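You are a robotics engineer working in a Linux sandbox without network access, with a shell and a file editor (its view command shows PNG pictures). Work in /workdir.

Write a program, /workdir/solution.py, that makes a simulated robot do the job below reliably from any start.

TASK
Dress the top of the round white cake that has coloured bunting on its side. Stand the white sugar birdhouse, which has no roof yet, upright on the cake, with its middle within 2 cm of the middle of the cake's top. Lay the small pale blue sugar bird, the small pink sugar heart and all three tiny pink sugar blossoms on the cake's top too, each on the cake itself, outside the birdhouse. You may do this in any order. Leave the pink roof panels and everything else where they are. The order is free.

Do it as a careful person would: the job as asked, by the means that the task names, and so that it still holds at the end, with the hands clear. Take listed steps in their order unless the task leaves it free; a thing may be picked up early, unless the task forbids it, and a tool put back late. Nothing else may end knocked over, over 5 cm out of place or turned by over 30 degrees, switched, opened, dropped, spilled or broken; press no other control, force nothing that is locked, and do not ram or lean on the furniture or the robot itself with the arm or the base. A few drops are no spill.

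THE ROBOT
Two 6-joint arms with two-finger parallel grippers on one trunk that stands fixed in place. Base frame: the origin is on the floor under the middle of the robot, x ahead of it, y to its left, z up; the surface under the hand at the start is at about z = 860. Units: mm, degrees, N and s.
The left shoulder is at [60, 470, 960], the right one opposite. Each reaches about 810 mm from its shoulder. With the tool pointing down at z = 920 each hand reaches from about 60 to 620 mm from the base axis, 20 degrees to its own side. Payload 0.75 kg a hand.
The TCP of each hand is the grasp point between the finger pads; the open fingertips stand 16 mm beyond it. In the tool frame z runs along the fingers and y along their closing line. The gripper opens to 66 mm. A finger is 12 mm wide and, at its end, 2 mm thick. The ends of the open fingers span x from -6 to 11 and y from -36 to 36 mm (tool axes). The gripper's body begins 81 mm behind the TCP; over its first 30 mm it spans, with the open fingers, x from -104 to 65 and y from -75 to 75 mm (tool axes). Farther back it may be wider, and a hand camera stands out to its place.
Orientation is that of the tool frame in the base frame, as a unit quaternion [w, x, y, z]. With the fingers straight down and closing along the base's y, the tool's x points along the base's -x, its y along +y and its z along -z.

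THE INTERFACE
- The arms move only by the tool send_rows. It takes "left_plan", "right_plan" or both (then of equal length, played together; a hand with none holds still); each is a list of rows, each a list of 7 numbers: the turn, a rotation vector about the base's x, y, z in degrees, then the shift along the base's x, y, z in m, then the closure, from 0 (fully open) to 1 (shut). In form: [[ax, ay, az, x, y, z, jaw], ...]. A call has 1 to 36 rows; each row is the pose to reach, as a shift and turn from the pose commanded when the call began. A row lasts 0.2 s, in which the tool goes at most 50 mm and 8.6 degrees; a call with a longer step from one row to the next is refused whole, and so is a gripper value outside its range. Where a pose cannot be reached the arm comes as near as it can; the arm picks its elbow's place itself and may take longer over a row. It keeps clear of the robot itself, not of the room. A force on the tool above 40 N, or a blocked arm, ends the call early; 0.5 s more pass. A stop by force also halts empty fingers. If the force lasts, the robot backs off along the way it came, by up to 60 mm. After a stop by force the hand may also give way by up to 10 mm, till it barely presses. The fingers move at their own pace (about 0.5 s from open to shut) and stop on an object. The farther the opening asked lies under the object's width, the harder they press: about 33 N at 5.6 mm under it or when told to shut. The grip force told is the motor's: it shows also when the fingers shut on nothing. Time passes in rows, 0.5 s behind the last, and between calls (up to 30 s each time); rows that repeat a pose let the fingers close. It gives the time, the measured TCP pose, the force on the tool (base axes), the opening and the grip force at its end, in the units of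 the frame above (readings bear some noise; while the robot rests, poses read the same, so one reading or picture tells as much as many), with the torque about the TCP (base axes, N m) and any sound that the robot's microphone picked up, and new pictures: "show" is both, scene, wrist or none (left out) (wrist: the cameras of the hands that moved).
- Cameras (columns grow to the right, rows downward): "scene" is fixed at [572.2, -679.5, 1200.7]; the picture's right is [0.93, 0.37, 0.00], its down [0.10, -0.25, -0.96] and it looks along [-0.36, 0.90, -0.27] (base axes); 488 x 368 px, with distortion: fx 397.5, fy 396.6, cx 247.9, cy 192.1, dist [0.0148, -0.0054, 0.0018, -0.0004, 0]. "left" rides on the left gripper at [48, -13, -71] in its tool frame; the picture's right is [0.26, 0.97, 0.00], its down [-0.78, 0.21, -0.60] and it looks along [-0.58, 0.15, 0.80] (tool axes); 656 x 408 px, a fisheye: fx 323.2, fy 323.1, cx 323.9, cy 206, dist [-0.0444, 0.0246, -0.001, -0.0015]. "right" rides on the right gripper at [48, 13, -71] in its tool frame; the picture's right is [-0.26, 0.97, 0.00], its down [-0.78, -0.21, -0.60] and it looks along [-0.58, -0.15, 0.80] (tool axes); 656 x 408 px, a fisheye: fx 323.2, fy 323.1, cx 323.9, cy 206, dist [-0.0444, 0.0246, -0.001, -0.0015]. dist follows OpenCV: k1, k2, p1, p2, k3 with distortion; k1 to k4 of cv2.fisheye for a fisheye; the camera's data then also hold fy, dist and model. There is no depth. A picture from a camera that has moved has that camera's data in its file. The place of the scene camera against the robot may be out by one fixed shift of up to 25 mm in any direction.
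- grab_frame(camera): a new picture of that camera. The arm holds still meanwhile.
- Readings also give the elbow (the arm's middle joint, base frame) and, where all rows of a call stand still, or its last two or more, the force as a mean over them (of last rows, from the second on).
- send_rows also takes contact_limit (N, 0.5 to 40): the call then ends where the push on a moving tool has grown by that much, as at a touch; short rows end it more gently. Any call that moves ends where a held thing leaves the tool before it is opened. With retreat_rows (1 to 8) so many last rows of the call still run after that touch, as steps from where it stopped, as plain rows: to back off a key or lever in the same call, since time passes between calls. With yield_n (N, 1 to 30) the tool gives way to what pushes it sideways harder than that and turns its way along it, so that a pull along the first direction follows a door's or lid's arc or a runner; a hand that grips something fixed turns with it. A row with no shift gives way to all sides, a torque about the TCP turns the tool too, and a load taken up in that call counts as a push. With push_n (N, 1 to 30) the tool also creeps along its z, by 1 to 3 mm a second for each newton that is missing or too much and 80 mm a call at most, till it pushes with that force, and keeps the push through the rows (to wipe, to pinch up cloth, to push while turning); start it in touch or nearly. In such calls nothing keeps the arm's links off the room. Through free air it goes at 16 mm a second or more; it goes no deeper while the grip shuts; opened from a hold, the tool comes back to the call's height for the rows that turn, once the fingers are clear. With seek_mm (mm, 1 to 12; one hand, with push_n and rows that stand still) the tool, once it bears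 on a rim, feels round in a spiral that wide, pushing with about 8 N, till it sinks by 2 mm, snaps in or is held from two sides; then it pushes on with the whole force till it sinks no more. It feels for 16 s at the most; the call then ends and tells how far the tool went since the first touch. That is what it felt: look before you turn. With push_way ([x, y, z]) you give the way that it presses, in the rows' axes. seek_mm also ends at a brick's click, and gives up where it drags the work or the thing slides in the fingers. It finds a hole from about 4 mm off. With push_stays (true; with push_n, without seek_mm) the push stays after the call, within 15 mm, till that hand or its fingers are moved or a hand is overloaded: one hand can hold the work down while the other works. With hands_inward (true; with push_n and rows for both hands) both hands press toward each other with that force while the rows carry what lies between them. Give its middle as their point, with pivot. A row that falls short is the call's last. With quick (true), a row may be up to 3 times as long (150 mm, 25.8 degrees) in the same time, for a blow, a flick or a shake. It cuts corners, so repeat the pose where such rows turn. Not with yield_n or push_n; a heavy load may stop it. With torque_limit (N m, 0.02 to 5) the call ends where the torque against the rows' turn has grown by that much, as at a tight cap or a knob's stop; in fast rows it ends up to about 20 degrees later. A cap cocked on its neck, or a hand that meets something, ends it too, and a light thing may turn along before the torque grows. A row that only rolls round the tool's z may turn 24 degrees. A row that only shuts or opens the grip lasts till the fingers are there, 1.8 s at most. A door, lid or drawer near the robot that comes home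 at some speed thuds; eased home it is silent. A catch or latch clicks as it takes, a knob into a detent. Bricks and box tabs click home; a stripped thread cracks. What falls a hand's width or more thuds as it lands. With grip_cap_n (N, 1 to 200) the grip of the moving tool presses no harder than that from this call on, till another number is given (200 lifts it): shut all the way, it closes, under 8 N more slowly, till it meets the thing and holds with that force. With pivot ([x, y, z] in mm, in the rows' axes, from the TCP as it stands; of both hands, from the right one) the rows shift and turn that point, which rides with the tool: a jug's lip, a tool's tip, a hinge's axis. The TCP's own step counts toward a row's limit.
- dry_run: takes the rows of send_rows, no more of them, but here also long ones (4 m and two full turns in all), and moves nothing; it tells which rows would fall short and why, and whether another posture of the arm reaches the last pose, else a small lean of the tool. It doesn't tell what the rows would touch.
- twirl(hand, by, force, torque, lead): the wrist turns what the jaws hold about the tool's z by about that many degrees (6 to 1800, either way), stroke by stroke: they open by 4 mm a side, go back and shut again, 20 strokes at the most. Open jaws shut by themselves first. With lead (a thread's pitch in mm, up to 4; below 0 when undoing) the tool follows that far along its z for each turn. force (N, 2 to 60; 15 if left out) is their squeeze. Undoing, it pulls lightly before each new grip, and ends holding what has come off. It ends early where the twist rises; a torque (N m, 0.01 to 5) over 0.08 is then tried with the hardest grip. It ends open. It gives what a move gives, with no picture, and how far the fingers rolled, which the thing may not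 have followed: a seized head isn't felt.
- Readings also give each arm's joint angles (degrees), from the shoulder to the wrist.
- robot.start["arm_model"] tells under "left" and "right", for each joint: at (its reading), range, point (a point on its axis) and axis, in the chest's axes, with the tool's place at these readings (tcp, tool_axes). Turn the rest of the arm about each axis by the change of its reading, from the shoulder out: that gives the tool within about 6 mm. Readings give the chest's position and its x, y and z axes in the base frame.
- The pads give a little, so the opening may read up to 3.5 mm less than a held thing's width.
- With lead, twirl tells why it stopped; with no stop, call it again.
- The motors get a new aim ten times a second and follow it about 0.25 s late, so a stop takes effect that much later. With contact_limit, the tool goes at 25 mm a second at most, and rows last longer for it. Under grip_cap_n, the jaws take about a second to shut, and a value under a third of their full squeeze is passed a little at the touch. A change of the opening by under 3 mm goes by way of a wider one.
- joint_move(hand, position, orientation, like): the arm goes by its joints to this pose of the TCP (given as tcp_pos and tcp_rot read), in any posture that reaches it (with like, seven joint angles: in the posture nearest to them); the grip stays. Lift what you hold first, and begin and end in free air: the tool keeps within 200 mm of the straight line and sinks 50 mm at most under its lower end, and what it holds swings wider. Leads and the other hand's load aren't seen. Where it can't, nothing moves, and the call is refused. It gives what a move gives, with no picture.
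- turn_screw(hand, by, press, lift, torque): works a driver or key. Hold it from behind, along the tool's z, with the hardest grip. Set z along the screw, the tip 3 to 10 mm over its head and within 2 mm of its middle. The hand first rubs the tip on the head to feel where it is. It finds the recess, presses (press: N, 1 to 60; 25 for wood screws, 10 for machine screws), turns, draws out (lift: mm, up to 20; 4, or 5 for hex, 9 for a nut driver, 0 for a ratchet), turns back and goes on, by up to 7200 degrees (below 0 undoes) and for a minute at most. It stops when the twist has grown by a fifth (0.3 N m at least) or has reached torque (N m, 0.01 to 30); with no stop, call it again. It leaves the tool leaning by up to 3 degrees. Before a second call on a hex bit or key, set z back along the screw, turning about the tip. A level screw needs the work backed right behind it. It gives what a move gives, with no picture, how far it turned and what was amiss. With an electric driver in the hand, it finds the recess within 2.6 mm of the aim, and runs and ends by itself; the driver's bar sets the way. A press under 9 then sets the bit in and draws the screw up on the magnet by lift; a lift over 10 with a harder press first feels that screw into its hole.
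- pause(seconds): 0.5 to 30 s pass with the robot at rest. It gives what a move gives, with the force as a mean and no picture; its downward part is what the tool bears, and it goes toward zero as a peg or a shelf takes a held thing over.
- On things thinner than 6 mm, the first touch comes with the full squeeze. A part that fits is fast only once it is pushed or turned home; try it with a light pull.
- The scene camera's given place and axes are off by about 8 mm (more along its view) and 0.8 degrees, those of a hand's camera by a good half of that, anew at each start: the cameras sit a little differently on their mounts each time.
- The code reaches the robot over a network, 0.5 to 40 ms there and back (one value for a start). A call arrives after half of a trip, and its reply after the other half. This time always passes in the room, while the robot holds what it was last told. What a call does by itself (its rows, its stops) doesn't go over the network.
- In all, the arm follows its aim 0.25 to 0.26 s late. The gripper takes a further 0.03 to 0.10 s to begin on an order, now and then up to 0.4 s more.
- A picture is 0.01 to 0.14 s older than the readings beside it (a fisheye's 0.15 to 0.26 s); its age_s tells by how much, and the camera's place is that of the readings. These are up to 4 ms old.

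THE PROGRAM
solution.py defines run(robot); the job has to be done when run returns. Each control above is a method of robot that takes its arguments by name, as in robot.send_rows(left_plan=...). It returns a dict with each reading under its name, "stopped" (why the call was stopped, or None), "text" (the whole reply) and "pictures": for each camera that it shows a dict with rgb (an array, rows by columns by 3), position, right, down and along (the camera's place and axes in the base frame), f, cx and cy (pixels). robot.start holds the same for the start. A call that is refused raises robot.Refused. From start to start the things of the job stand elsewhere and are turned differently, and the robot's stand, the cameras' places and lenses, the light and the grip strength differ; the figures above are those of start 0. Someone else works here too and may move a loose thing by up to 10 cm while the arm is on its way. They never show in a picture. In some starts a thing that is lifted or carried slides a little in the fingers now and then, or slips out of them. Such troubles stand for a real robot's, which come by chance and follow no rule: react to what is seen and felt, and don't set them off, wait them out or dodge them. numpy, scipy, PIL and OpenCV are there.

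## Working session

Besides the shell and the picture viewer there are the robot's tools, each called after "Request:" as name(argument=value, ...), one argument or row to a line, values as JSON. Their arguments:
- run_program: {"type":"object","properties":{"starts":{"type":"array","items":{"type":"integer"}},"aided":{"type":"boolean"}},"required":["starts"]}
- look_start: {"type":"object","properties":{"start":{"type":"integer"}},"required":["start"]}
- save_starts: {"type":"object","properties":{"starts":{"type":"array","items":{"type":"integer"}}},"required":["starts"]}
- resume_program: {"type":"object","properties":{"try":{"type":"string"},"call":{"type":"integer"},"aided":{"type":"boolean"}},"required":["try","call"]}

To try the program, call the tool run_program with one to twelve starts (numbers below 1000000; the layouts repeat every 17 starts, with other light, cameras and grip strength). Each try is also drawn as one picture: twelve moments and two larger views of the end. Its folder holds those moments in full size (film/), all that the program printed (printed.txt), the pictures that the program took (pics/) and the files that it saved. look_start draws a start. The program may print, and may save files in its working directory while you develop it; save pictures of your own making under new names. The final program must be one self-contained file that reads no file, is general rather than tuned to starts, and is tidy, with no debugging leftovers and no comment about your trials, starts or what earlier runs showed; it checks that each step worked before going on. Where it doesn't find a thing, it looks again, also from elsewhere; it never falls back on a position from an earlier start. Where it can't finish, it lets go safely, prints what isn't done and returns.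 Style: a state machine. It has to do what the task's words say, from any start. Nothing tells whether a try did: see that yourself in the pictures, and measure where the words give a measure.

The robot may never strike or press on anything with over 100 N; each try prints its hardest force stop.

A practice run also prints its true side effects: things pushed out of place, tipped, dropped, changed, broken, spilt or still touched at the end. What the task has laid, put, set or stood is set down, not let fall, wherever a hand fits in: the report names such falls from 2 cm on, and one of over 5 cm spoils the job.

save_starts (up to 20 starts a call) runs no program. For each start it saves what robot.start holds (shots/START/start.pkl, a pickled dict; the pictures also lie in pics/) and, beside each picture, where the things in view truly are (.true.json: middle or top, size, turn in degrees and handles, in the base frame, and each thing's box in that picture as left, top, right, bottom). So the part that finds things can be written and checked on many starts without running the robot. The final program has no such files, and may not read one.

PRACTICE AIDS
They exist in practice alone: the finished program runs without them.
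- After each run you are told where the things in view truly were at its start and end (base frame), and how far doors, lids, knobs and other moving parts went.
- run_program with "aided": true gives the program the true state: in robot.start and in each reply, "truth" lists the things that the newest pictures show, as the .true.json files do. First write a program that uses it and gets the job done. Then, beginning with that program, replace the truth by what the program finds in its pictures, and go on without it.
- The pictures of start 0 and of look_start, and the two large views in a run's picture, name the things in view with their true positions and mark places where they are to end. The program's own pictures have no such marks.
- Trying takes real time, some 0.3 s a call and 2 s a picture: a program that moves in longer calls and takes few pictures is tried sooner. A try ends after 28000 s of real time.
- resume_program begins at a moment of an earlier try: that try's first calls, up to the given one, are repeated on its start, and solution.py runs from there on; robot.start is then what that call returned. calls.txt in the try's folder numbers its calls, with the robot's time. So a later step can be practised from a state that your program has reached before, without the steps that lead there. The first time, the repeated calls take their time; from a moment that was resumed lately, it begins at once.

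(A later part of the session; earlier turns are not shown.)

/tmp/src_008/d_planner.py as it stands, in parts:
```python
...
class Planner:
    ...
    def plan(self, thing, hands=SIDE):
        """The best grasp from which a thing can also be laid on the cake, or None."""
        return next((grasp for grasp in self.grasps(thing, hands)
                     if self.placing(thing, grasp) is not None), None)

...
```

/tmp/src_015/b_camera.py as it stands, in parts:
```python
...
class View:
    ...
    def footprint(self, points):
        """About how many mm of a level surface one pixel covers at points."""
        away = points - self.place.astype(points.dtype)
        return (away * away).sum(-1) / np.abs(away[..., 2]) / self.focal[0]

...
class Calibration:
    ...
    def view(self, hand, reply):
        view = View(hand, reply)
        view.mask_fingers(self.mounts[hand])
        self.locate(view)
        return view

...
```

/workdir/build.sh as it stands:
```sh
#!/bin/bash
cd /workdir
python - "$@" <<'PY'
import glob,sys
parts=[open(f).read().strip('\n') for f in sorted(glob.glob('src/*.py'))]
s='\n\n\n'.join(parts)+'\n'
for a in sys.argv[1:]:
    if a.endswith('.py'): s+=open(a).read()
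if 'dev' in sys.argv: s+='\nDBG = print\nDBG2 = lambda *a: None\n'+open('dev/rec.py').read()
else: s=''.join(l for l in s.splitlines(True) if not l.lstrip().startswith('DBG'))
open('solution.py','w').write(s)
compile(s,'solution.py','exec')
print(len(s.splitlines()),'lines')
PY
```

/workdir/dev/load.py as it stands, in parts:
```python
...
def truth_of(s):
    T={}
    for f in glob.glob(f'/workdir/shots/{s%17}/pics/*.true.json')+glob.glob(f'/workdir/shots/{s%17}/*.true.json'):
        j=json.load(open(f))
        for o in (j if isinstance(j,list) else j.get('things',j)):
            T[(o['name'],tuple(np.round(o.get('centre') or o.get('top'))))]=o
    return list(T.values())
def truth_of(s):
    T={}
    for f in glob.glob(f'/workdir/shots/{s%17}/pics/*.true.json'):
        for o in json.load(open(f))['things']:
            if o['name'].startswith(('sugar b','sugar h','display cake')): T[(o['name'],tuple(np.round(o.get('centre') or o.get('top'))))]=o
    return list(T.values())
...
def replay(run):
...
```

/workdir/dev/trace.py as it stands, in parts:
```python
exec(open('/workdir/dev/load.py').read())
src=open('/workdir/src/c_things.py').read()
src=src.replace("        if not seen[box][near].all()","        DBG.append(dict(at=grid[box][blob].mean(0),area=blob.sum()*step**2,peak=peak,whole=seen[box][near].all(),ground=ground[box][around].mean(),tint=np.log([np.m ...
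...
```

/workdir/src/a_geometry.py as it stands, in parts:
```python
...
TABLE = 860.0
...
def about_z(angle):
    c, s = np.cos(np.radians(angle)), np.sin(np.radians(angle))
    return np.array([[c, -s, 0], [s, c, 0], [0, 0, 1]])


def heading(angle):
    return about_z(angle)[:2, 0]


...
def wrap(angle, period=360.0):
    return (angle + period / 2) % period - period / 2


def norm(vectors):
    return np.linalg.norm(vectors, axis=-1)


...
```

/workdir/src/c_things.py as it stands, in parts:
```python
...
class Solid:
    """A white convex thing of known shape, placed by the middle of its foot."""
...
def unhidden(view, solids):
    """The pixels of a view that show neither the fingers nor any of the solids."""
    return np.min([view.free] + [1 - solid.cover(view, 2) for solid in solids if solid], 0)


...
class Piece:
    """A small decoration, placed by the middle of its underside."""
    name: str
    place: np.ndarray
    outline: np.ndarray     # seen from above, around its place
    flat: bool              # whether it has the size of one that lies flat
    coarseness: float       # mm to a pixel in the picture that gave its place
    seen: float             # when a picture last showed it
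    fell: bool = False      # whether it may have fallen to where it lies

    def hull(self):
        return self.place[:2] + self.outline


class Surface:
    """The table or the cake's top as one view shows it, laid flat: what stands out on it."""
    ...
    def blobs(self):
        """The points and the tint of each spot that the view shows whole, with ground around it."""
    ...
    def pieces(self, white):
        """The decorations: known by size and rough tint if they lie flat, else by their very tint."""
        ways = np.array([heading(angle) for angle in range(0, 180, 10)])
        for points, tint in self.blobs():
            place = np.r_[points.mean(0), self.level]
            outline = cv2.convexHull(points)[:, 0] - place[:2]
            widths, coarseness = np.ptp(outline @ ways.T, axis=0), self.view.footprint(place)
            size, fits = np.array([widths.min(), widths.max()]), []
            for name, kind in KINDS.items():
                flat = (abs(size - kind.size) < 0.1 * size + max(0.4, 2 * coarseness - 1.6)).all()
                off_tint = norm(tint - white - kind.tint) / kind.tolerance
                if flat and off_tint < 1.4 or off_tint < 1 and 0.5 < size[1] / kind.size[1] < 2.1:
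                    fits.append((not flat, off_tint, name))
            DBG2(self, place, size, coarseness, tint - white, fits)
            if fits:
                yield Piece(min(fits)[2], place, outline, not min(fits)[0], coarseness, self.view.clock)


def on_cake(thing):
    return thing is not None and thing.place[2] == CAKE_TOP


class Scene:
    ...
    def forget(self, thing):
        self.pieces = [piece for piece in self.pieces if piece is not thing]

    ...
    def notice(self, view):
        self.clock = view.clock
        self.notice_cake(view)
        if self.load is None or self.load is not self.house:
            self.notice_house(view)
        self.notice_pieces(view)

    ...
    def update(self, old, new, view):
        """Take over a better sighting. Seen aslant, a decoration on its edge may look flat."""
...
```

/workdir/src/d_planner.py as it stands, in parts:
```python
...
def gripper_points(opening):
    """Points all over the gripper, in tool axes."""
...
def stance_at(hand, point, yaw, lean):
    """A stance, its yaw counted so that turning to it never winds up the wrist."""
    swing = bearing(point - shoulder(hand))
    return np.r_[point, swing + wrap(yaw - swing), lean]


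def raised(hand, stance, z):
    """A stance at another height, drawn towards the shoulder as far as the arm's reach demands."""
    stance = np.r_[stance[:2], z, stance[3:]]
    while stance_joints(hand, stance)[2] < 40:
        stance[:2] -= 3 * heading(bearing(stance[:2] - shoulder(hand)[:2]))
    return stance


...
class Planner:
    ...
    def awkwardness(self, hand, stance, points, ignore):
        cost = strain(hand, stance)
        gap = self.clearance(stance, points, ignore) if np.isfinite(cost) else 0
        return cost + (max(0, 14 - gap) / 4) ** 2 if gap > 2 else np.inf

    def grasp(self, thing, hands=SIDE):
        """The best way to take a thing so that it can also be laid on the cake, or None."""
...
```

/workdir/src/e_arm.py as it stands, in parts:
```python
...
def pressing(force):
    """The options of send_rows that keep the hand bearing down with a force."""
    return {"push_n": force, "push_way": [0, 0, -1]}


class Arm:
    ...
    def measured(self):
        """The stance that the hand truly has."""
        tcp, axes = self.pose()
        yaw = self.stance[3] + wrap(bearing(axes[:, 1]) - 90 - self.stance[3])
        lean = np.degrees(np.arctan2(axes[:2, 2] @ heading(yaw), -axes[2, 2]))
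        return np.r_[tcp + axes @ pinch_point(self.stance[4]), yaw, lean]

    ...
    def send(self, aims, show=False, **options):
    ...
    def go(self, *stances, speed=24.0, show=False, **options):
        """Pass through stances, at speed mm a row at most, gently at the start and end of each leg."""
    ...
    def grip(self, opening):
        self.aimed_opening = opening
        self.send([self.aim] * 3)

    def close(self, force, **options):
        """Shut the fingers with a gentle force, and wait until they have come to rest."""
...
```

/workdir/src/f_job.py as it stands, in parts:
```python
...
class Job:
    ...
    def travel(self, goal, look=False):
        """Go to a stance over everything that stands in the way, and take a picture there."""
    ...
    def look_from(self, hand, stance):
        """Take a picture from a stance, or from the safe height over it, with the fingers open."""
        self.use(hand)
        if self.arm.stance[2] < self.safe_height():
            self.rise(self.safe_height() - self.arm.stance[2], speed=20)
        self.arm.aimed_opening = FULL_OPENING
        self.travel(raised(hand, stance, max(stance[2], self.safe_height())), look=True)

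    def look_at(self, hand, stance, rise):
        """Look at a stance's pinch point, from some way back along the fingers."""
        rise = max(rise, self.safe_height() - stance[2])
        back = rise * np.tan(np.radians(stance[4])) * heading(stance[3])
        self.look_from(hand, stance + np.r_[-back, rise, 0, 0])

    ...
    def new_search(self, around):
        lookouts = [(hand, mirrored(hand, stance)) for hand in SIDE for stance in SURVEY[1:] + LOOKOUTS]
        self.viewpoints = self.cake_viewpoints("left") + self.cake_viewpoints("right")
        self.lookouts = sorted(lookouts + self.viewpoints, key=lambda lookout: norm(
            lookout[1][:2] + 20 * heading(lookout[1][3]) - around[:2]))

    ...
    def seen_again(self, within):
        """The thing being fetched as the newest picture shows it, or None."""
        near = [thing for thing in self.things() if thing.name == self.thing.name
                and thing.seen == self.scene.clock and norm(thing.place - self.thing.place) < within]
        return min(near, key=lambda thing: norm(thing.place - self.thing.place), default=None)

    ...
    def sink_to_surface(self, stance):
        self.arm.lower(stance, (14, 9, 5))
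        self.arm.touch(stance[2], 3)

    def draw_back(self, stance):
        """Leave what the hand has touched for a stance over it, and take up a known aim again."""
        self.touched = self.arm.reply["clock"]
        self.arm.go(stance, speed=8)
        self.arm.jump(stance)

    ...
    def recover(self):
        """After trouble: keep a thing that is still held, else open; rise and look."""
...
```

View /tmp/a.png

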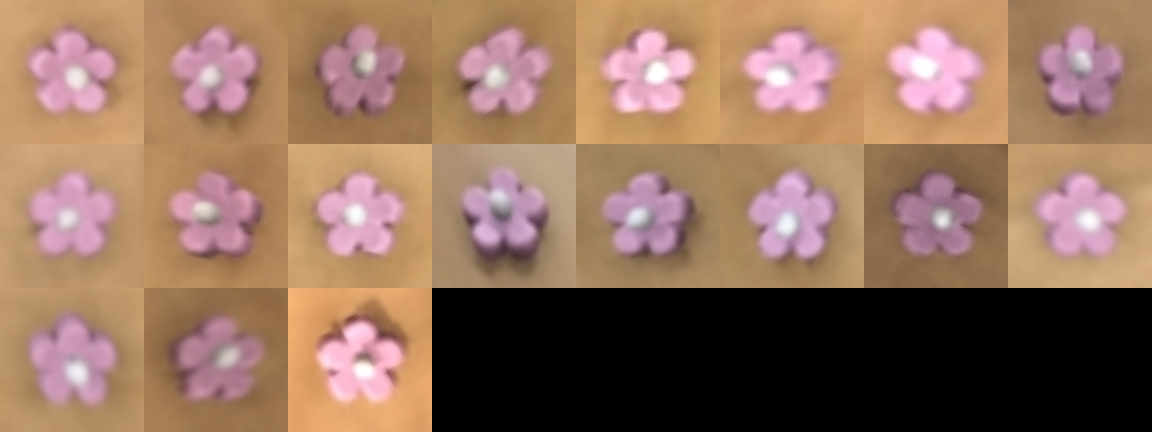

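```bash
cd /workdir && cp -r src /tmp/src_016 && python - <<'E'
import re
p='src/c_things.py';s=open(p).read()
s=s.replace("""    fell: bool = False      # whether it may have fallen to where it lies
""","""    petal: float = 0.0      # the bearing of one of a blossom's five petals
    fell: bool = False      # whether it may have fallen to where it lies
""")
s=s.replace("""                yield Piece(min(fits)[2], place, outline, not min(fits)[0], coarseness, self.view.clock)
""","""                petal = np.angle((((points - place[:2]) @ [1, 1j]) ** 5).sum(), deg=True) / 5
                yield Piece(min(fits)[2], place, outline, not min(fits)[0], coarseness,
                            self.view.clock, petal)
""")
open(p,'w').write(s)
E
cat > dev/exp_bl.py <<'E'


class Job(Job):
    def choose(self):
        scene, planner = self.scene, self.planner
        rng = np.random.default_rng(int(abs(self.robot.start["left_tcp_pos"][0] * 100 + self.robot.start["right_tcp_pos"][1] * 7)))
        thing, done, searches = None, 0, 0
        while done < 60 and searches < 25:
            try:
                if thing is None:
                    options = [(p, planner.grasp(p)) for p in scene.pieces if p.name == "blossom" and p.flat and not on_cake(p)]
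                    options = [(p, g) for p, g in options if g]
                    searches += 1
                    if not options:
                        if not self.lookouts: break
                        self.look_from(*self.lookouts.pop(0)); continue
                    self.thing, self.plan = min(options, key=lambda o: o[1].stance[4])
                    self.look_at(self.plan.hand, self.plan.stance, 60)
                    thing = self.seen_again(30)
                    if thing is None:
                        scene.forget(self.thing); continue
                    base = self.plan.stance.copy()
                    self.arm.grip(24)
                    self.travel(raised(self.arm.hand, base, 882), look=True)
                    self.thing = thing; thing = self.seen_again(14)
                    if thing is None or not thing.flat:
                        thing = None; continue
                arm, points = self.arm, gripper_points(24)
                for _ in range(200):
                    lean, yaw = rng.choice([0, 8, 8, 15, 15, 21, 26]), arm.stance[3] + rng.uniform(-18, 18)
                    st = stance_at(arm.hand, thing.place, yaw, lean)
                    if abs(yaw - base[3]) < 40 and planner.awkwardness(arm.hand, st, points, thing) < 5: break
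                else:
                    scene.forget(thing); thing = None; continue
                self.thing = thing
                arm.go(raised(arm.hand, st, 882), speed=10, show=True)
                scene.notice(self.calibration.view(arm.hand, arm.reply))
                thing = self.seen_again(14)
                if thing is None or not thing.flat:
                    thing = None; continue
                self.thing = thing
                cap, fwd, press = rng.choice([3, 6]), rng.uniform(-2.5, 2.5), rng.choice([0, 1])
                st[:2] = thing.place[:2] + fwd * heading(st[3])
                self.sink_to_surface(st)
                m0 = arm.measured()
                arm.close(float(cap), **(pressing(1) if press else {}))
                m1, w = arm.measured(), arm.opening
                off = about_z(m0[3]).T @ (m0[:3] - thing.place)
                rel = wrap(thing.petal - m0[3], 72)
                ok = 7.5 < w < 12
                arm.grip(20)
                self.draw_back(raised(arm.hand, arm.stance, 882))
                arm.grip(24)
                arm.send([arm.aim] * 2, show=True)
                scene.notice(self.calibration.view(arm.hand, arm.reply))
                new = self.seen_again(40)
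                after = (wrap(new.petal - m0[3], 72), *(about_z(m0[3]).T @ (new.place - thing.place))[:2], new.flat) if new else (np.nan,) * 4
                print("ROW", arm.hand, lean, cap, press, *np.round([rel, *off, w, *(about_z(m0[3]).T @ (m1[:3] - m0[:3])), *after], 1), int(ok), len(self.robot.log))
                done += 1
                thing = new if new and new.flat else None
                if thing is None:
                    self.new_search(arm.stance)
                    self.look_at(arm.hand, arm.stance, 50)
            except Interrupted as trouble:
                print("trouble", trouble)
                self.recover(); thing = None
        return self.finish
E
./build.sh dev dev/exp_bl.py
```

```text
1750 lines
```

Request:
run_program(
  starts=[0,1,3,4,5,14],
)

```text
start 0: the program ran to its end; ended at 1349 s after 878 calls; force stops 1, the hardest at 40 N; side effects: none; picture: runs/017_start0/film.png
truly, at the start (base frame, mm): sugar bird middle [503.0, 207.0, 862.0], turned 102.0 degrees; display cake top top [340.0, 0.0, 960.0], turned -90.0 degrees; sugar blossom middle [454.0, -238.0, 862.0], turned 72.0 degrees; sugar blossom middle [373.0, -131.0, 862.0], turned 65.0 degrees; sugar blossom middle [403.0, 236.0, 862.0], turned 31.0 degrees; sugar heart middle [427.0, 162.0, 861.0], turned -27.0 degrees; sugar birdhouse middle [329.0, -240.0, 905.0], turned 0.0 degrees; display cake middle [340.0, 0.0, 910.0], turned -90.0 degrees; kitchen scale tare button middle [524.0, 680.0, 879.0], slid to -0.0 (shut 0.0, open 2.0); dried paste offcut middle [541.0, 624.0, 862.0], turned -55.0 degrees; gum paste ball middle [600.0, 530.0, 884.0]; kitchen scale middle [610.0, 735.0, 869.0], turned -90.0 degrees
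truly, at the end (base frame, mm): sugar bird middle [503.0, 207.0, 862.0], turned 102.0 degrees; display cake top top [340.0, 0.0, 960.0], turned -90.0 degrees; sugar blossom middle [454.0, -238.0, 862.0], turned 72.0 degrees; sugar blossom middle [373.0, -131.0, 862.0], turned 65.0 degrees; sugar blossom middle [429.0, 271.0, 862.0], turned -16.0 degrees; sugar birdhouse middle [329.0, -240.0, 905.0], turned 0.0 degrees
truly, parts that move: kitchen scale tare button slides from 0 (shut) to 2 (open) mm: -0 at the start, -0 to -0 on the way, -0 at the end; plunger button slides from 0 (shut) to 5 (open) mm: -0 at the start, -0 to -0 on the way, -0 at the end; turntable plate turns from 0 (shut) to 360 (open) degrees: -0 at the start, -0 to -0 on the way, -0 at the end
Not done, or not seen done: bird, heart, blossom, blossom, blossom, birdhouse

start 1: the program ran to its end; ended at 1355 s after 864 calls; force stops 0; side effects: none; picture: runs/017_start1/film.png
truly, at the start (base frame, mm): sugar bird middle [363.0, 326.0, 862.0], turned 58.0 degrees; display cake top top [340.0, 50.0, 960.0], turned -90.0 degrees; sugar blossom middle [235.0, -180.0, 862.0], turned 166.0 degrees; sugar blossom middle [296.0, -180.0, 862.0], turned -172.0 degrees; sugar blossom middle [409.0, 167.0, 862.0], turned 37.0 degrees; sugar heart middle [332.0, 160.0, 861.0], turned 104.0 degrees; sugar birdhouse middle [387.0, -236.0, 905.0], turned 0.0 degrees; display cake middle [340.0, 50.0, 910.0], turned -90.0 degrees; sugar roof panel middle [642.0, -103.0, 877.0], turned -84.0 degrees
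truly, at the end (base frame, mm): 
truly, parts that move: plunger button slides from 0 (shut) to 5 (open) mm: -0 at the start, -0 to -0 on the way, -0 at the end; turntable plate turns from 0 (shut) to 360 (open) degrees: -0 at the start, -0 to -0 on the way, -0 at the end
Not done, or not seen done: bird, heart, blossom, blossom, blossom, birdhouse

start 3: the program ran to its end; ended at 1275 s after 809 calls; force stops 0; side effects: none; picture: runs/017_start3/film.png
truly, at the start (base frame, mm): sugar bird middle [465.0, 319.0, 862.0], turned 65.0 degrees; display cake top top [340.0, 50.0, 960.0], turned -90.0 degrees; sugar blossom middle [386.0, -229.0, 862.0], turned 106.0 degrees; sugar blossom middle [462.0, -161.0, 862.0], turned -64.0 degrees; sugar blossom middle [457.0, 284.0, 862.0], turned 14.0 degrees; sugar heart middle [346.0, 281.0, 861.0], turned -48.0 degrees; sugar birdhouse middle [374.0, -83.0, 905.0], turned 0.0 degrees; display cake middle [340.0, 50.0, 910.0], turned -90.0 degrees; drying pad middle [635.0, 245.0, 869.0], turned -94.0 degrees; sugar roof panel middle [642.0, -103.0, 877.0], turned -84.0 degrees
truly, at the end (base frame, mm): sugar bird middle [465.0, 319.0, 862.0], turned 65.0 degrees; display cake top top [340.0, 50.0, 960.0], turned -90.0 degrees; sugar blossom middle [504.0, 243.0, 862.0], turned -93.0 degrees; sugar heart middle [346.0, 281.0, 861.0], turned -48.0 degrees; sugar birdhouse middle [374.0, -83.0, 905.0], turned 0.0 degrees
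truly, parts that move: plunger button slides from 0 (shut) to 5 (open) mm: -0 at the start, -0 to -0 on the way, -0 at the end; turntable plate turns from 0 (shut) to 360 (open) degrees: -0 at the start, -0 to -0 on the way, -0 at the end
Not done, or not seen done: bird, heart, blossom, blossom, blossom, birdhouse

start 4: the program ran to its end; ended at 1503 s after 913 calls; force stops 3, the hardest at 40 N; side effects: none; picture: runs/017_start4/film.png
truly, at the start (base frame, mm): sugar bird middle [422.0, 124.0, 862.0], turned 33.0 degrees; display cake top top [340.0, 0.0, 960.0], turned -90.0 degrees; sugar blossom middle [301.0, -209.0, 862.0], turned 55.0 degrees; sugar blossom middle [512.0, 257.0, 862.0], turned -107.0 degrees; sugar heart middle [263.0, 134.0, 861.0], turned -84.0 degrees; sugar birdhouse middle [441.0, -316.0, 905.0], turned 0.0 degrees; display cake middle [340.0, 0.0, 910.0], turned -90.0 degrees; sugar perch middle [602.0, 245.0, 880.0], turned -90.0 degrees
truly, at the end (base frame, mm): sugar bird middle [422.0, 124.0, 862.0], turned 33.0 degrees; display cake top top [340.0, 0.0, 960.0], turned -90.0 degrees; sugar blossom middle [250.0, -132.0, 862.0], turned 36.0 degrees; sugar blossom middle [534.0, 238.0, 862.0], turned 152.0 degrees; sugar heart middle [263.0, 134.0, 861.0], turned -84.0 degrees; sugar birdhouse middle [441.0, -316.0, 905.0], turned 0.0 degrees
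truly, parts that move: plunger button slides from 0 (shut) to 5 (open) mm: -0 at the start, -0 to -0 on the way, -0 at the end; turntable plate turns from 0 (shut) to 360 (open) degrees: -0 at the start, -0 to -0 on the way, -0 at the end
Not done, or not seen done: bird, heart, blossom, blossom, blossom, birdhouse

start 5: the program ran to its end; ended at 1117 s after 614 calls; force stops 0; side effects: none; picture: runs/017_start5/film.png
truly, at the start (base frame, mm): sugar bird middle [441.0, 184.0, 862.0], turned 24.0 degrees; display cake top top [340.0, 0.0, 960.0], turned -90.0 degrees; sugar blossom middle [372.0, -265.0, 862.0], turned -46.0 degrees; sugar blossom middle [364.0, -200.0, 862.0], turned -43.0 degrees; sugar heart middle [384.0, 134.0, 861.0], turned -142.0 degrees; sugar birdhouse middle [401.0, -160.0, 905.0], turned 0.0 degrees; display cake middle [340.0, 0.0, 910.0], turned -90.0 degrees
truly, at the end (base frame, mm): sugar bird middle [441.0, 184.0, 862.0], turned 24.0 degrees; display cake top top [340.0, 0.0, 960.0], turned -90.0 degrees; sugar blossom middle [412.0, -237.0, 865.0], turned 60.0 degrees; sugar blossom middle [343.0, -143.0, 862.0], turned -47.0 degrees; sugar blossom middle [424.0, 234.0, 862.0], turned 31.0 degrees; sugar heart middle [384.0, 134.0, 861.0], turned -142.0 degrees; sugar birdhouse middle [401.0, -160.0, 905.0], turned 0.0 degrees
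truly, parts that move: plunger button slides from 0 (shut) to 5 (open) mm: -0 at the start, -0 to -0 on the way, -0 at the end; turntable plate turns from 0 (shut) to 360 (open) degrees: -0 at the start, -0 to -0 on the way, -0 at the end
Not done, or not seen done: bird, heart, blossom, blossom, blossom, birdhouse

start 14: the program ran to its end; ended at 1437 s after 887 calls; force stops 0; side effects: blossom was dropped, not set down; sugar blossom was let fall 5 cm into its place; picture: runs/017_start14/film.png
truly, at the start (base frame, mm): sugar bird middle [507.0, 89.0, 862.0], turned -56.0 degrees; display cake top top [340.0, 0.0, 960.0], turned -90.0 degrees; sugar blossom middle [290.0, 287.0, 862.0], turned -159.0 degrees; sugar heart middle [518.0, 207.0, 861.0], turned 90.0 degrees; sugar birdhouse middle [475.0, -194.0, 905.0], turned 0.0 degrees; display cake middle [340.0, 0.0, 910.0], turned -90.0 degrees; kitchen scale tare button middle [524.0, 680.0, 879.0], slid to -0.0 (shut 0.0, open 2.0); dried paste offcut middle [541.0, 624.0, 862.0], turned -55.0 degrees; gum paste ball middle [600.0, 530.0, 884.0]; kitchen scale middle [610.0, 735.0, 869.0], turned -90.0 degrees
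truly, at the end (base frame, mm): sugar bird middle [507.0, 89.0, 862.0], turned -56.0 degrees; display cake top top [340.0, 0.0, 960.0], turned -90.0 degrees; sugar blossom middle [393.0, -107.0, 862.0], turned -104.0 degrees; sugar blossom middle [402.0, 272.0, 865.0], turned 4.0 degrees; sugar heart middle [518.0, 207.0, 861.0], turned 90.0 degrees; sugar birdhouse middle [475.0, -194.0, 905.0], turned 0.0 degrees
truly, parts that move: kitchen scale tare button slides from 0 (shut) to 2 (open) mm: -0 at the start, -0 to -0 on the way, -0 at the end; plunger button slides from 0 (shut) to 5 (open) mm: -0 at the start, -0 to -0 on the way, -0 at the end; turntable plate turns from 0 (shut) to 360 (open) degrees: -0 at the start, -0 to -0 on the way, -0 at the end
Not done, or not seen done: bird, heart, blossom, blossom, blossom, birdhouse
```

```bash
cd /workdir && cat > /tmp/r1.py <<'E'
import glob,sys,numpy as np
np.set_printoptions(precision=1,suppress=True,linewidth=200)
R=[]
for pat in sys.argv[1:]:
  for f in sorted(glob.glob(f'/workdir/runs/{pat}_start*/log.txt')):
    s=int(f.split('start')[1].split('/')[0])
    for l in open(f):
        if l.startswith('ROW'):
            p=l.split();R.append([s,p[1]=='left']+[float(x) for x in p[2:]])
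R=np.array(R,float)
names='s left lean cap press rel ox oy oz w mx my mz rel2 dx dy flat ok call'.split()
D=dict(zip(names,R.T));globals().update(D)
if __name__=='__main__':
    print(len(R),(ok==0).sum());print(names)
    bad=(ok==0)|(flat!=1)|(np.hypot(dx,dy)>5)
    for r in R[bad]: print(' '.join('%g'%x for x in r))
    for n,bins in (('lean',[-1,4,10,18,23,30]),('cap',[0,4,7]),('press',[-1,.5,2]),('ox',[-9,-2,-1,0,1,2,9]),('oy',[-9,-1,-.3,.3,1,9]),('oz',[-9,-1,0,1,9])):
        print(n,[(f'{a}..{b}',int(bad[m].sum()),int(m.sum())) for a,b in zip(bins,bins[1:]) for m in [(D[n]>a)&(D[n]<=b)]])
    for a in range(-36,36,6):
        m=(rel>=a)&(rel<a+6);print(a,bad[m].sum(),m.sum(),'w',np.median(w[m]),'after',np.sort(rel2[m&~bad]).round()[::2].astype(int))
E
python /tmp/r1.py 017; grep -h trouble runs/017_*/log.txt | cut -c1-150 | sort | uniq -c
```

```text
339 79
['s', 'left', 'lean', 'cap', 'press', 'rel', 'ox', 'oy', 'oz', 'w', 'mx', 'my', 'mz', 'rel2', 'dx', 'dy', 'flat', 'ok', 'call']
0 1 0 6 0 -31.8 -1.5 0.1 -0.2 16.9 0.2 0.8 -0 -33 0.1 -0 1 0 134
0 1 8 3 0 -10.8 -1.2 1 -0.5 21.8 -0 0.1 0 -10.6 0.1 0.3 1 0 191
0 1 15 3 1 -15.4 0.9 0.6 -0.4 16.6 -0.3 2.7 -0.2 -16.1 0 0.3 1 0 289
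0 1 15 6 1 -16.1 0.8 -0.7 -0.6 7.9 -0.2 1.4 0.2 -20.3 -6.3 0.4 1 1 444
0 1 15 3 0 -34.4 -1.9 -0.9 -0.6 22.4 -0 0.4 -0 -34 -0.3 0.3 1 0 473
0 1 21 3 0 18.5 3.1 0.3 -0.6 13.4 0.3 1 0.2 16.7 0.3 -0.2 1 0 502
0 1 15 3 0 7.8 -1.8 -0.4 -0.2 21.8 0 1.4 -0.2 8.5 -0.1 0.1 1 0 516
0 1 21 6 0 23.1 0.1 0.2 -0.6 21.6 0.1 1.2 0 23.1 -0.2 0.1 1 0 599
0 1 15 3 0 32.2 -0.9 -0.9 -0.6 20.9 0.1 1.2 -0 32.2 0 0 1 0 627
0 1 15 6 0 -29.1 1.5 -0.6 -0.4 22.1 -0.1 1.1 -0.2 -28.4 0.3 -0 1 0 655
0 1 8 3 0 -16.6 3.8 0.8 -0.2 22.1 -0.2 0.9 -0.3 -15.6 0.3 0.2 1 0 741
0 1 8 3 0 33.4 1.7 1.2 -0.3 13.5 -0.1 -2.4 -0.2 33 0.2 0 1 0 769
0 1 8 3 0 -1.4 2.7 0.2 -0.3 18.3 0 2.9 0.1 -2.3 0.3 0.2 1 0 836
0 1 15 3 0 11.7 1.2 0.2 -0.6 15.8 0.4 3.3 0.1 12.1 -0.1 0.7 1 0 864
0 1 21 3 0 26.1 -0.5 0.9 -0.6 13.2 0.3 3.8 -0.3 26.2 -0.2 3.3 1 0 878
1 1 15 3 1 1.6 -1 0.9 1.4 13.7 0 -0.9 0.1 0.7 0.3 0.2 1 0 49
1 1 15 3 0 -6.6 1.7 -0.8 1.4 21.5 0 0 0 -5 -0.3 -0.2 1 0 101
1 1 0 3 0 -3.3 2.8 0.2 1.6 13.4 0 -2 -0.2 -3.6 0 -0.8 1 0 114
1 1 26 3 1 20.2 -0.9 0.7 1.3 3.5 -0.6 1.4 -0.1 30.1 8.5 3.3 0 0 154
1 0 21 3 0 34.8 -1.2 0.1 0.2 18.5 0.3 -0.2 0 35.8 0 0.2 1 0 175
1 0 15 6 0 -27.8 -1.2 -0.1 0.6 8.5 0.5 1.4 0.6 32.6 1.4 -7 1 1 245
1 0 15 3 0 -4.7 2.6 1.3 0.2 14 0.3 -1.7 0.2 -5.7 0 -0 1 0 288
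1 0 0 3 0 31.2 0.1 0.4 0.6 16.5 0.1 -1.5 -0.1 33.2 -0.1 0 1 0 428
1 0 8 3 0 33.5 2.1 -0.9 0.5 19.4 -0.1 0.6 0 33.4 -0 -0 1 0 598
1 0 26 3 0 -27.5 0.2 0 0.2 14.6 -0.2 2 -0.1 -30.9 0.2 1.7 1 0 669
1 0 26 3 0 31.4 -2.6 0.4 0.2 12.1 0.3 2.4 0.2 33.3 -0.1 1.9 1 0 808
1 0 0 3 0 21.6 1.1 -0.5 0.7 13.2 -0.2 -0.2 -0.1 20.5 0.1 -0.7 1 0 822
1 0 15 3 0 -7.7 0.4 -0 0.3 22.4 -0 -0.6 -0.3 -7.3 -0.3 0.1 1 0 864
14 1 26 6 0 20.2 0.4 -0.6 -0.6 22.2 0 0.5 0 20.2 -0.2 0 1 0 37
14 1 8 3 0 10.9 1.6 0.9 0.2 21.4 -0.1 -0.6 -0.1 11.2 -0.2 -0.3 1 0 51
14 1 15 3 1 14.5 -1.4 0 -0.1 0 -0.7 0.6 0.1 nan nan nan nan 0 95
14 0 0 3 0 6.4 -0.7 -0.2 0.3 19.4 -0 1 -0 7.7 -0.8 -0.1 1 0 144
14 0 0 3 0 -5.3 -0.7 0.2 0.4 19 0.1 0.9 -0.3 -6.4 -0.1 0.7 1 0 185
14 0 15 6 0 10.3 -0.7 1.1 -0.3 21.8 -0.1 -1.4 0.2 9.9 -0.1 -0.1 1 0 227
14 0 15 3 0 -6.3 -2.1 -0.8 -0.1 12.8 0.2 -3.6 0 -2.2 0 -4 1 0 322
14 0 26 3 1 15.8 -1 1.3 -0.3 0 -0.7 -1.2 -0 nan nan nan nan 0 377
14 1 8 3 0 -24.9 1.5 1.1 0.1 22.1 0.1 0.5 0 -23.1 -0 0.1 1 0 427
14 1 26 6 0 27.6 -1 -0.1 -0.2 5 0.1 0.1 0.3 -35.7 4.8 -1.7 1 0 455
14 1 8 3 0 35.3 0.7 0.3 0.3 22.6 -0 0.5 0 -35.9 -0.3 -0.2 1 0 482
14 1 15 3 0 -26.6 -2.1 0.1 0 19.6 -0 0.3 -0 -27 0.3 0.1 1 0 539
14 1 8 3 0 29.8 -2.1 0.4 0.2 20.6 0.1 -0.1 -0 29.2 -0.3 -0.2 1 0 567
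14 1 15 6 0 13.9 -0.6 -0.4 0 19.6 0.4 1.9 0 14 -0.1 -0.1 1 0 581
14 1 8 6 1 11.9 1.1 0.4 0.3 8.8 -0 -0.1 1.4 -26.6 5.3 6.7 0 1 595
14 0 0 3 0 32 0.4 -0.1 0.2 15.9 -0 0.8 0.3 33.9 0.2 0.9 1 0 616
14 0 8 3 0 20.5 -0.8 0.7 -0.1 13.6 -0.3 3.1 0.1 20.2 -0.1 4.2 1 0 687
14 0 15 3 0 -23 -2 0.4 -0.1 21.5 0 0.5 0.1 -21.9 0.2 -0.1 1 0 728
14 0 8 3 1 -34.2 -1.4 1.1 0.2 14.5 -0.1 0.2 0.1 34.8 0.1 -0.1 1 0 768
14 0 26 3 0 11.7 2.4 -0.6 -0 19 0.1 -1.1 -0.1 13.5 0.3 -0.5 1 0 860
3 1 8 3 0 16.1 1.6 0.8 1 21.5 0 0.1 0 14.7 -0 -0.2 1 0 62
3 1 26 3 0 2.2 -2.2 0.8 1 16.5 0.1 1 -0.1 2.8 0.2 0.3 1 0 88
3 1 21 3 0 -12.3 -3.3 1.7 0.7 21.6 0 0.2 0.1 -12.2 0.1 -0 1 0 179
3 1 8 3 0 -9.7 -0.1 0.7 0.9 18.1 -0.1 1.4 0.1 -8.6 0.1 -0.1 1 0 205
3 1 15 3 0 10 3 -0.1 1 14 0 0.3 0.1 8.5 0.1 -0.1 1 0 257
3 1 26 6 0 -8.5 -2.5 0.7 0.9 0.4 -0.6 1.1 0.8 7.4 4.2 3.4 1 0 309
3 1 15 3 0 24.7 0.5 0.3 1.2 18.1 0 0.3 0.1 24.6 -0.1 0.2 1 0 335
3 1 26 6 0 -16.7 -1.7 0.4 0.8 0 -0.2 1.4 0.6 -16.9 31.2 7.9 1 0 452
3 1 0 3 0 -5.8 -0.8 0 1.2 15.5 -0.2 0 0 -4 -0.5 0.2 1 0 465
3 1 15 3 0 -24.4 -0.2 0.2 1.1 18.5 -0 -0.1 -0.1 -21.9 0.2 -0.1 1 0 519
3 1 21 3 0 32.9 -0.8 0.9 1 18.7 -0.1 -0.7 0 32.7 0.5 0.3 1 0 649
3 1 21 3 0 -30.1 0.8 0.5 0.9 16.2 0.1 -0.2 -0.1 -30.3 0.3 -0 1 0 676
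3 1 0 3 0 32.9 -2.2 1.1 1.2 21.1 -0.3 -1.2 0.2 33.8 -0.2 -0.1 1 0 756
4 1 15 6 0 -25.9 1.5 1.7 0.3 9.5 1.8 -1.3 0.4 -2.7 7.7 -0.1 1 1 51
4 1 26 3 0 32.6 -1.1 -1 0.4 19.8 -0.2 0.9 -0.1 32.1 -0.1 0.1 1 0 144
4 1 21 3 0 27.2 -1.6 -0.7 0.4 21.9 -0.2 -1 -0.1 26.4 -0.5 -0.2 1 0 157
4 1 26 6 1 24.1 -0.7 -1.2 0.2 0.2 -1 0.2 -0.1 -23.3 8.8 -1.2 0 0 292
4 0 15 3 0 5.2 -0.4 -0.6 0.2 20.7 -0.2 -1 0.2 5.7 -0.2 0.3 1 0 313
4 0 8 3 0 2.5 -0.5 1.4 0.1 21.4 -0 -0.8 0.2 1.4 -0 -0 1 0 539
4 0 8 3 0 -35.4 1.5 0.5 0.4 18.2 -0.2 -2.4 -0.3 36 -0 -0 1 0 636
4 0 0 6 0 -9.8 2.6 -0.1 0.2 21.8 0 0.1 -0 -11.2 -0 0.3 1 0 690
4 0 21 3 0 -19.4 -1.4 -1.1 0.1 9.2 0.6 -1.8 -0.1 34.8 4.7 -4.8 1 1 704
4 0 21 3 0 -26.2 0.5 -0.1 -0 21 0 -0.2 0 -23.9 0.2 -0.3 1 0 746
4 0 8 3 0 -8.1 -1.1 -0.4 0.2 15.7 -0.3 -0.2 0 -1.9 0.5 -0.9 1 0 821
4 0 21 6 0 18.4 -3.2 1.3 0.2 7.3 1.1 -1 0.2 26.4 3.4 1.2 1 0 913
5 1 21 6 0 -10.5 -0.9 -0 0.4 0.1 -0.4 1.3 0.3 -7.6 8.5 1.5 1 0 62
5 1 15 3 0 8.5 -0.2 0.7 0.8 15.5 -0.4 2.4 0.1 6.3 0.1 2.5 1 0 75
5 1 21 3 1 21.7 0.1 -2.1 0.7 0 0.2 3 -0.2 nan nan nan nan 0 153
5 0 8 3 0 32 0.7 -0.1 0.3 15 -0.3 -1.1 0.1 33 0.2 0.1 1 0 202
5 0 21 6 1 -17 -2.3 -0.6 -0.2 0.1 -0.1 -2 0.1 nan nan nan nan 0 244
5 0 26 6 0 -11.2 -0.2 -0.3 0.3 17.5 -0.1 -0.6 -0.1 -10.1 -0.3 0.2 1 0 289
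5 0 8 3 1 14.7 -2 -0.4 0.7 15.9 -0 -1.2 -0.2 15.2 -0.5 -0.3 1 0 341
5 0 8 6 1 -26 0.9 -1.1 0.3 3.5 -0.6 0.2 0.1 4.8 5.8 -0.3 0 0 420
5 0 26 3 0 2.8 3.3 -0.6 -0.6 16.3 -0.2 0.3 0.1 3.9 0.1 -0.1 1 0 454
5 0 26 3 1 3.1 -1.5 1.7 -0.7 0.1 -0.9 -1.3 0.7 0.6 2.6 0.5 1 0 481
5 0 26 3 1 1.5 0.2 0.3 -0.5 19.5 -0.5 1.2 0 -0.9 -0.2 -0.2 1 0 551
lean [('-1..4', 10, 38), ('4..10', 20, 97), ('10..18', 24, 107), ('18..23', 14, 51), ('23..30', 16, 46)]
cap [('0..4', 64, 179), ('4..7', 20, 160)]
press [('-1..0.5', 69, 177), ('0.5..2', 15, 162)]
ox [('-9..-2', 12, 50), ('-2..-1', 17, 74), ('-1..0', 18, 55), ('0..1', 16, 53), ('1..2', 11, 53), ('2..9', 10, 54)]
oy [('-9..-1', 5, 27), ('-1..-0.3', 19, 82), ('-0.3..0.3', 26, 86), ('0.3..1', 22, 105), ('1..9', 12, 39)]
oz [('-9..-1', 0, 0), ('-1..0', 31, 118), ('0..1', 45, 180), ('1..9', 8, 41)]
-36 5 23 w 9.6 after [-36 -36 -36 -35 -35 -33 -29  34  35]
-30 9 30 w 9.5 after [-36 -35 -31 -30 -29 -26  18  33  34  34  36]
-24 2 23 w 9.8 after [-34 -26 -24 -23 -21 -20 -20 -18  32  34  35]
-18 6 28 w 9.649999999999999 after [-23 -18 -18 -17 -16 -15 -15  -1   0   2   5]
-12 10 25 w 9.7 after [-12  -6  -2   0   0   0   1   4]
-6 5 35 w 9.6 after [-5 -4 -2 -2 -2 -1 -1 -1 -1  0  0  0  0  0  1]
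0 7 28 w 9.649999999999999 after [-20  -2  -1  -1  -1   0   1   1   2   3   4]
6 9 33 w 9.7 after [-22  -2  -2  -1   0   1   2   4   6   7   8  10]
12 5 24 w 9.55 after [-6 -2 -1  1  1  1 13 14 16 19]
18 8 25 w 9.6 after [-34 -33  20  20  21  23  32  34  35]
24 6 30 w 9.6 after [-36 -35 -35 -29  24  26  27  27  28  29  32  34]
30 12 35 w 9.9 after [-35 -34  30  32  33  33  34  35  35  36  36  36]
      3 trouble stopped in row 1 (left hand): the force on the tool passed its limit at 40 N (the readings are from after the stop); the commanded pose is now
      1 trouble stopped in row 1 (right hand): the force on the tool passed its limit at 40 N (the readings are from after the stop); the commanded pose is no
      1 trouble stopped in row 3 (right hand): the held thing left the tool; the commanded pose is now the measured one
      1 trouble stopped in row 6 (right hand): the held thing left the tool; the commanded pose is now the measured one
```

```bash
cd /workdir && cat > /tmp/r2.py <<'E'
__name__='x';exec(open('/tmp/r1.py').read())
v=w<12
bad=((ok==0)|(flat!=1)|(np.hypot(dx,dy)>5))&v
D['off']=off=abs((rel+18)%36-18)
print(v.sum(),bad.sum(),'stalls',[(c,p,int((~v&(cap==c)&(press==p)).sum()),int(((cap==c)&(press==p)).sum())) for c in np.unique(cap) for p in np.unique(press)])
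for n,bins in (('off',[-1,2,4,6,8,10,12,14,16,19]),('lean',[-1,4,10,18,23,28,40]),('cap',[0,4,7,20]),('press',[-1,.5,2]),('ox',[-9,-2,-1,0,1,2,3,9]),('oy',[-9,-1,-.3,.3,1,9]),('oz',[-9,-1,0,1,9])):
    print(n,[(f'{a}..{b}',int(bad[m].sum()),int(m.sum())) for a,b in zip(bins,bins[1:]) for m in [(D[n]>a)&(D[n]<=b)&v]])
for l in np.unique(lean):
    print(l,[(f'{a}..{b}',int(bad[m].sum()),int(m.sum()),np.median(dx[m&~bad]).round(1)) for a,b in zip([-9,-1.5,0,1.5],[-1.5,0,1.5,9]) for m in [(ox>a)&(ox<=b)&v&(lean==l)]])
for a in (0,3,6,9,12,15):
    m=v&~bad&(off>=a)&(off<a+3);print(a,np.percentile(np.hypot(dx,dy)[m],[50,75,90,100]),np.percentile(w[m],[0,10,50,90,100]))
if len(sys.argv)>1 and bad.sum()<14:
    print(names)
    for r in R[bad]: print(' '.join('%g'%x for x in r))
E
python /tmp/r2.py 017 2>&1 | grep -v -i warn; grep -B12 'force on the tool' runs/017_start4/log.txt | cut -c1-160 | head -60
```

```text
273 18 stalls [(np.float64(3.0), np.float64(0.0), 53, 95), (np.float64(3.0), np.float64(1.0), 5, 84), (np.float64(6.0), np.float64(0.0), 8, 82), (np.float64(6.0), np.float64(1.0), 0, 78)]
off [('-1..2', 0, 33), ('2..4', 1, 36), ('4..6', 0, 24), ('6..8', 0, 28), ('8..10', 4, 30), ('10..12', 4, 36), ('12..14', 0, 23), ('14..16', 4, 27), ('16..19', 5, 36)]
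lean [('-1..4', 0, 28), ('4..10', 2, 79), ('10..18', 4, 87), ('18..23', 5, 42), ('23..28', 7, 37), ('28..40', 0, 0)]
cap [('0..4', 6, 121), ('4..7', 12, 152), ('7..20', 0, 0)]
press [('-1..0.5', 8, 116), ('0.5..2', 10, 157)]
ox [('-9..-2', 3, 41), ('-2..-1', 7, 64), ('-1..0', 3, 40), ('0..1', 3, 40), ('1..2', 2, 44), ('2..3', 0, 37), ('3..9', 0, 7)]
oy [('-9..-1', 4, 26), ('-1..-0.3', 2, 65), ('-0.3..0.3', 4, 64), ('0.3..1', 4, 87), ('1..9', 4, 31)]
oz [('-9..-1', 0, 0), ('-1..0', 6, 93), ('0..1', 11, 146), ('1..9', 1, 34)]
0.0 [('-9..-1.5', 0, 7, np.float64(-0.1)), ('-1.5..0', 0, 8, np.float64(-0.2)), ('0..1.5', 0, 5, np.float64(0.0)), ('1.5..9', 0, 8, np.float64(0.0))]
8.0 [('-9..-1.5', 0, 15, np.float64(0.1)), ('-1.5..0', 0, 22, np.float64(0.1)), ('0..1.5', 2, 23, np.float64(0.0)), ('1.5..9', 0, 19, np.float64(0.1))]
15.0 [('-9..-1.5', 0, 21, np.float64(0.3)), ('-1.5..0', 2, 25, np.float64(0.2)), ('0..1.5', 2, 23, np.float64(0.2)), ('1.5..9', 0, 18, np.float64(0.2))]
21.0 [('-9..-1.5', 2, 16, np.float64(0.4)), ('-1.5..0', 2, 11, np.float64(0.9)), ('0..1.5', 1, 8, np.float64(0.0)), ('1.5..9', 0, 7, np.float64(0.0))]
26.0 [('-9..-1.5', 3, 7, np.float64(0.6)), ('-1.5..0', 4, 13, np.float64(0.1)), ('0..1.5', 0, 6, np.float64(0.4)), ('1.5..9', 0, 11, np.float64(0.4))]
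0 [1.  1.3 2.3 2.7] [ 8.8  9.2  9.6  9.9 10.1]
3 [1.1 1.7 2.3 2.7] [ 8.8  9.2  9.5  9.9 11.9]
6 [1.2 2.  2.6 3.8] [ 7.6  9.1  9.4  9.8 10.3]
9 [1.2 2.1 2.8 4.1] [ 8.9  9.1  9.6 10.2 11.5]
12 [1.5 2.4 3.1 4.5] [ 9.1  9.2  9.7  9.9 10.1]
15 [1.  1.8 2.8 4. ] [ 9.1  9.4  9.6 10.  10.5]
choose None None
   [pic 10 call 19 t 100.3]
   house fit [ 101.09 -316.58    0.  ] -1 0 0.0
   [pic 11 call 22 t 106.8]
   house fit [ 101.09 -316.58    0.  ] -1 0 0.0
   [pic 12 call 23 t 109.8]
   house fit [ 101.09 -316.58    0.  ] -1 0 0.0
   lower 14 [-0.54 -1.75  0.05] 3.6
   lower 9 [-0.49 -2.08  1.12] 6.7
   lower 5 [-0.89 -0.97  0.97] 6.2
   touch 3 0.6 [-0.2  -0.46  0.97] 9.2 114.5
   touch 2 0.5 [-0.11 -0.46  0.97] 9.8 115.4
trouble stopped in row 1 (left hand): the force on the tool passed its limit at 40 N (the readings are from after the stop); the commanded pose is now the measu
--
   close 9.6 5.7 [ 0.45  1.4  -0.62] 7.9 239.7
   close 9.6 5.8 [ 0.45  1.5  -0.62] 8.5 240.6
   [pic 27 call 115 t 246.1]
   house fit [ 101.09 -316.58    0.  ] -1 0 0.0
ROW left 8 3 0 11.9 -0.3 -0.1 0.5 9.6 -0.7 1.6 0.1 -1.4 -0.2 1.2 1.0 1 116
   [pic 28 call 116 t 248.7]
   house fit [ 101.09 -316.58    0.  ] -1 0 0.0
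   lower 14 [-1.14 -0.37 -0.98] 6.0
   lower 9 [ 0.2  -0.02  0.44] 5.9
   lower 5 [-0.76  0.25 -1.69] 3.8
   touch 3 0.6 [-0.01 -0.62 -1.69] 12.2 252.9
   touch 2 0.5 [-0.01 -0.52 -1.69] 8.7 253.8
trouble stopped in row 1 (left hand): the force on the tool passed its limit at 40 N (the readings are from after the stop); the commanded pose is now the measu
--
   close 9.3 13.2 [-2.17  0.9  -0.47] 6.0 735.0
   [pic 78 call 438 t 740.9]
   house fit [ 100.86 -317.01    0.  ] 0 62 0.65
ROW right 15 3 0 1.2 -1.6 0.3 0.3 9.3 0.9 2.0 -0.1 0.9 0.0 2.4 1.0 1 439
   [pic 79 call 439 t 743.5]
   house fit [ 101.47 -317.18    0.  ] 0 22 0.65
   lower 14 [ 1.18 -0.45  1.2 ] 7.1
   lower 9 [ 1.29 -0.94  1.2 ] 7.1
   lower 5 [ 0.91 -1.28  1.1 ] 6.6
   touch 4 2.2 [ 0.17 -0.68  1.1 ] 7.6 748.1
   touch 2 0.2 [ 0.44 -0.36  1.1 ] 14.1 749.0
   touch 2 0.2 [ 0.43 -0.45  1.1 ] 5.2 750.0
trouble stopped in row 1 (right hand): the force on the tool passed its limit at 40 N (the readings are from after the stop); the commanded pose is now the meas
```

```bash
cd /workdir && cat > /tmp/p2.py <<'E'
exec(open('/workdir/dev/load.py').read())
R=[]
for run in sys.argv[1:]:
    s=int(run.split('start')[1])
    L,V,C=replay(run)
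    T=[o for o in truth_of(s) if 'blossom' in o['name']]
    cake=Solid('cake',[o for o in truth_of(s) if 'cake' in o['name']][0]['top'][:2]+[TABLE])
    for j,v in enumerate(V):
        S=Surface(v,unhidden(v,[cake]),cake,TABLE)
        for pts,tint in S.blobs():
            c=pts.mean(0)
            t=min(T,key=lambda o:norm(o['centre'][:2]-c))
            fp=v.footprint(np.r_[c,TABLE])
            if norm(t['centre'][:2]-c)<12 and len(pts)<300:
                z=(pts-c)@[1,1j]
                m=(z**5).sum()/(abs(z)**5).sum()
                R.append((fp,abs(m),abs(wrap(np.degrees(np.angle(m))/5-t['yaw'],72))))
R=np.array(R)
for a in np.arange(0.3,1.7,0.1):
    m=(R[:,0]>=a)&(R[:,0]<a+.1)
    if m.any(): print(round(a,1),m.sum(),np.percentile(R[m,1],[10,50]),np.percentile(R[m,2],[50,80,95,100]))
E
python /tmp/p2.py 016_start{2,3,5,7,13,15,18,25}; python - <<'E'
import pickle
for s in (0,4):
    L=pickle.load(open(f'/workdir/runs/017_start{s}/log.pkl','rb'))
    for i,(n,k,o) in enumerate(L):
        if o.get('stopped'): print(s,i,n,{a:b for a,b in k.items() if 'plan' not in a},o['text'][:230], [ (o[h+'_width'],o[h+'_wrist_force']) for h in ('left','right') if h+'_plan' in k])
E
```

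```text
0.3 3 [0.31 0.33] [0.94 1.08 1.15 1.17]
0.4 17 [0.3  0.33] [0.61 1.15 1.7  1.88]
0.5 1 [0.28 0.28] [2.15 2.15 2.15 2.15]
0.6 8 [0.28 0.29] [1.22 1.32 2.02 2.38]
0.7 13 [0.23 0.25] [ 1.23  1.97  7.19 14.63]
0.8 12 [0.21 0.23] [ 0.74  2.12  7.32 12.88]
0.9 11 [0.17 0.2 ] [1.36 3.21 4.   4.73]
1.0 14 [0.16 0.18] [1.16 2.3  3.32 3.8 ]
1.1 12 [0.11 0.15] [1.79 3.51 4.77 5.04]
1.2 6 [0.13 0.16] [0.8  1.35 2.47 2.85]
1.3 17 [0.1  0.13] [1.39 3.4  3.9  3.98]
1.4 8 [0.1  0.12] [1.22 3.71 5.1  5.54]
1.5 2 [0.12 0.12] [2.59 3.04 3.27 3.34]
1.6 5 [0.1  0.12] [3.05 5.07 7.44 8.23]
0 310 send_rows {'show': 'none', 'grip_cap_n': 3.0, 'push_n': 1, 'push_way': [0, 0, -1]} clock: 506.7
left_tcp_pos: [425.7, 245.4, 876.5]
left_tcp_rot: [0.06, 0.383, 0.922, -0.007]
left_wrist_force: [6.9, -4.0, 2.2]
left_torque: [0.19, 0.45, 0.03]
left_width: 9.4
left_grasp_force: 11.9
left_joint angles: [31.7, 17.5,  [(9.4, [6.9, -4.0, 2.2])]
4 29 send_rows {'show': 'none', 'grip_cap_n': 3.0, 'push_n': 1, 'push_way': [0, 0, -1]} clock: 117.4
left_tcp_pos: [513.7, 263.0, 880.2]
left_tcp_rot: [0.215, 0.054, 0.975, -0.032]
left_wrist_force: [-0.8, 1.1, 1.3]
left_torque: [-0.15, -0.1, -0.01]
left_width: 6.2
left_grasp_force: 0.1
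left_joint angles: [27.1, 20.7 [(6.2, [-0.8, 1.1, 1.3])]
4 122 send_rows {'show': 'none', 'grip_cap_n': 3.0, 'push_n': 1, 'push_way': [0, 0, -1]} clock: 256.1
left_tcp_pos: [522.8, 256.4, 880.1]
left_tcp_rot: [0.116, 0.181, 0.976, -0.042]
left_wrist_force: [-4.2, 1.8, 0.4]
left_torque: [-0.01, -0.31, -0.06]
left_width: 7.1
left_grasp_force: 3.0
left_joint angles: [24.2, 27. [(7.1, [-4.2, 1.8, 0.4])]
4 446 send_rows {'show': 'none', 'grip_cap_n': 6.0, 'push_n': 1, 'push_way': [0, 0, -1]} clock: 751.8
left_tcp_pos: [194.7, 425.9, 1119.5]
left_tcp_rot: [0.007, -0.011, 1.0, -0.023]
left_wrist_force: [-0.5, -0.3, 1.2]
left_torque: [0.01, -0.02, -0.02]
left_width: 65.8
left_grasp_force: 0.0
left_joint angles: [14.7, -4 [(9.1, [-0.2, 0.9, -0.3])]
4 767 send_rows {'show': 'none', 'grip_cap_n': 3.0} clock: 1246.3
left_tcp_pos: [194.7, 425.9, 1119.5]
left_tcp_rot: [0.007, -0.011, 1.0, -0.023]
left_wrist_force: [0.8, 0.2, 0.7]
left_mean force: [-0.16, 0.21, 0.17]
left_torque: [-0.01, 0.01, 0.01]
left_width: 65.8
left_grasp_forc [(0.1, [0.0, -0.7, 1.1])]
```

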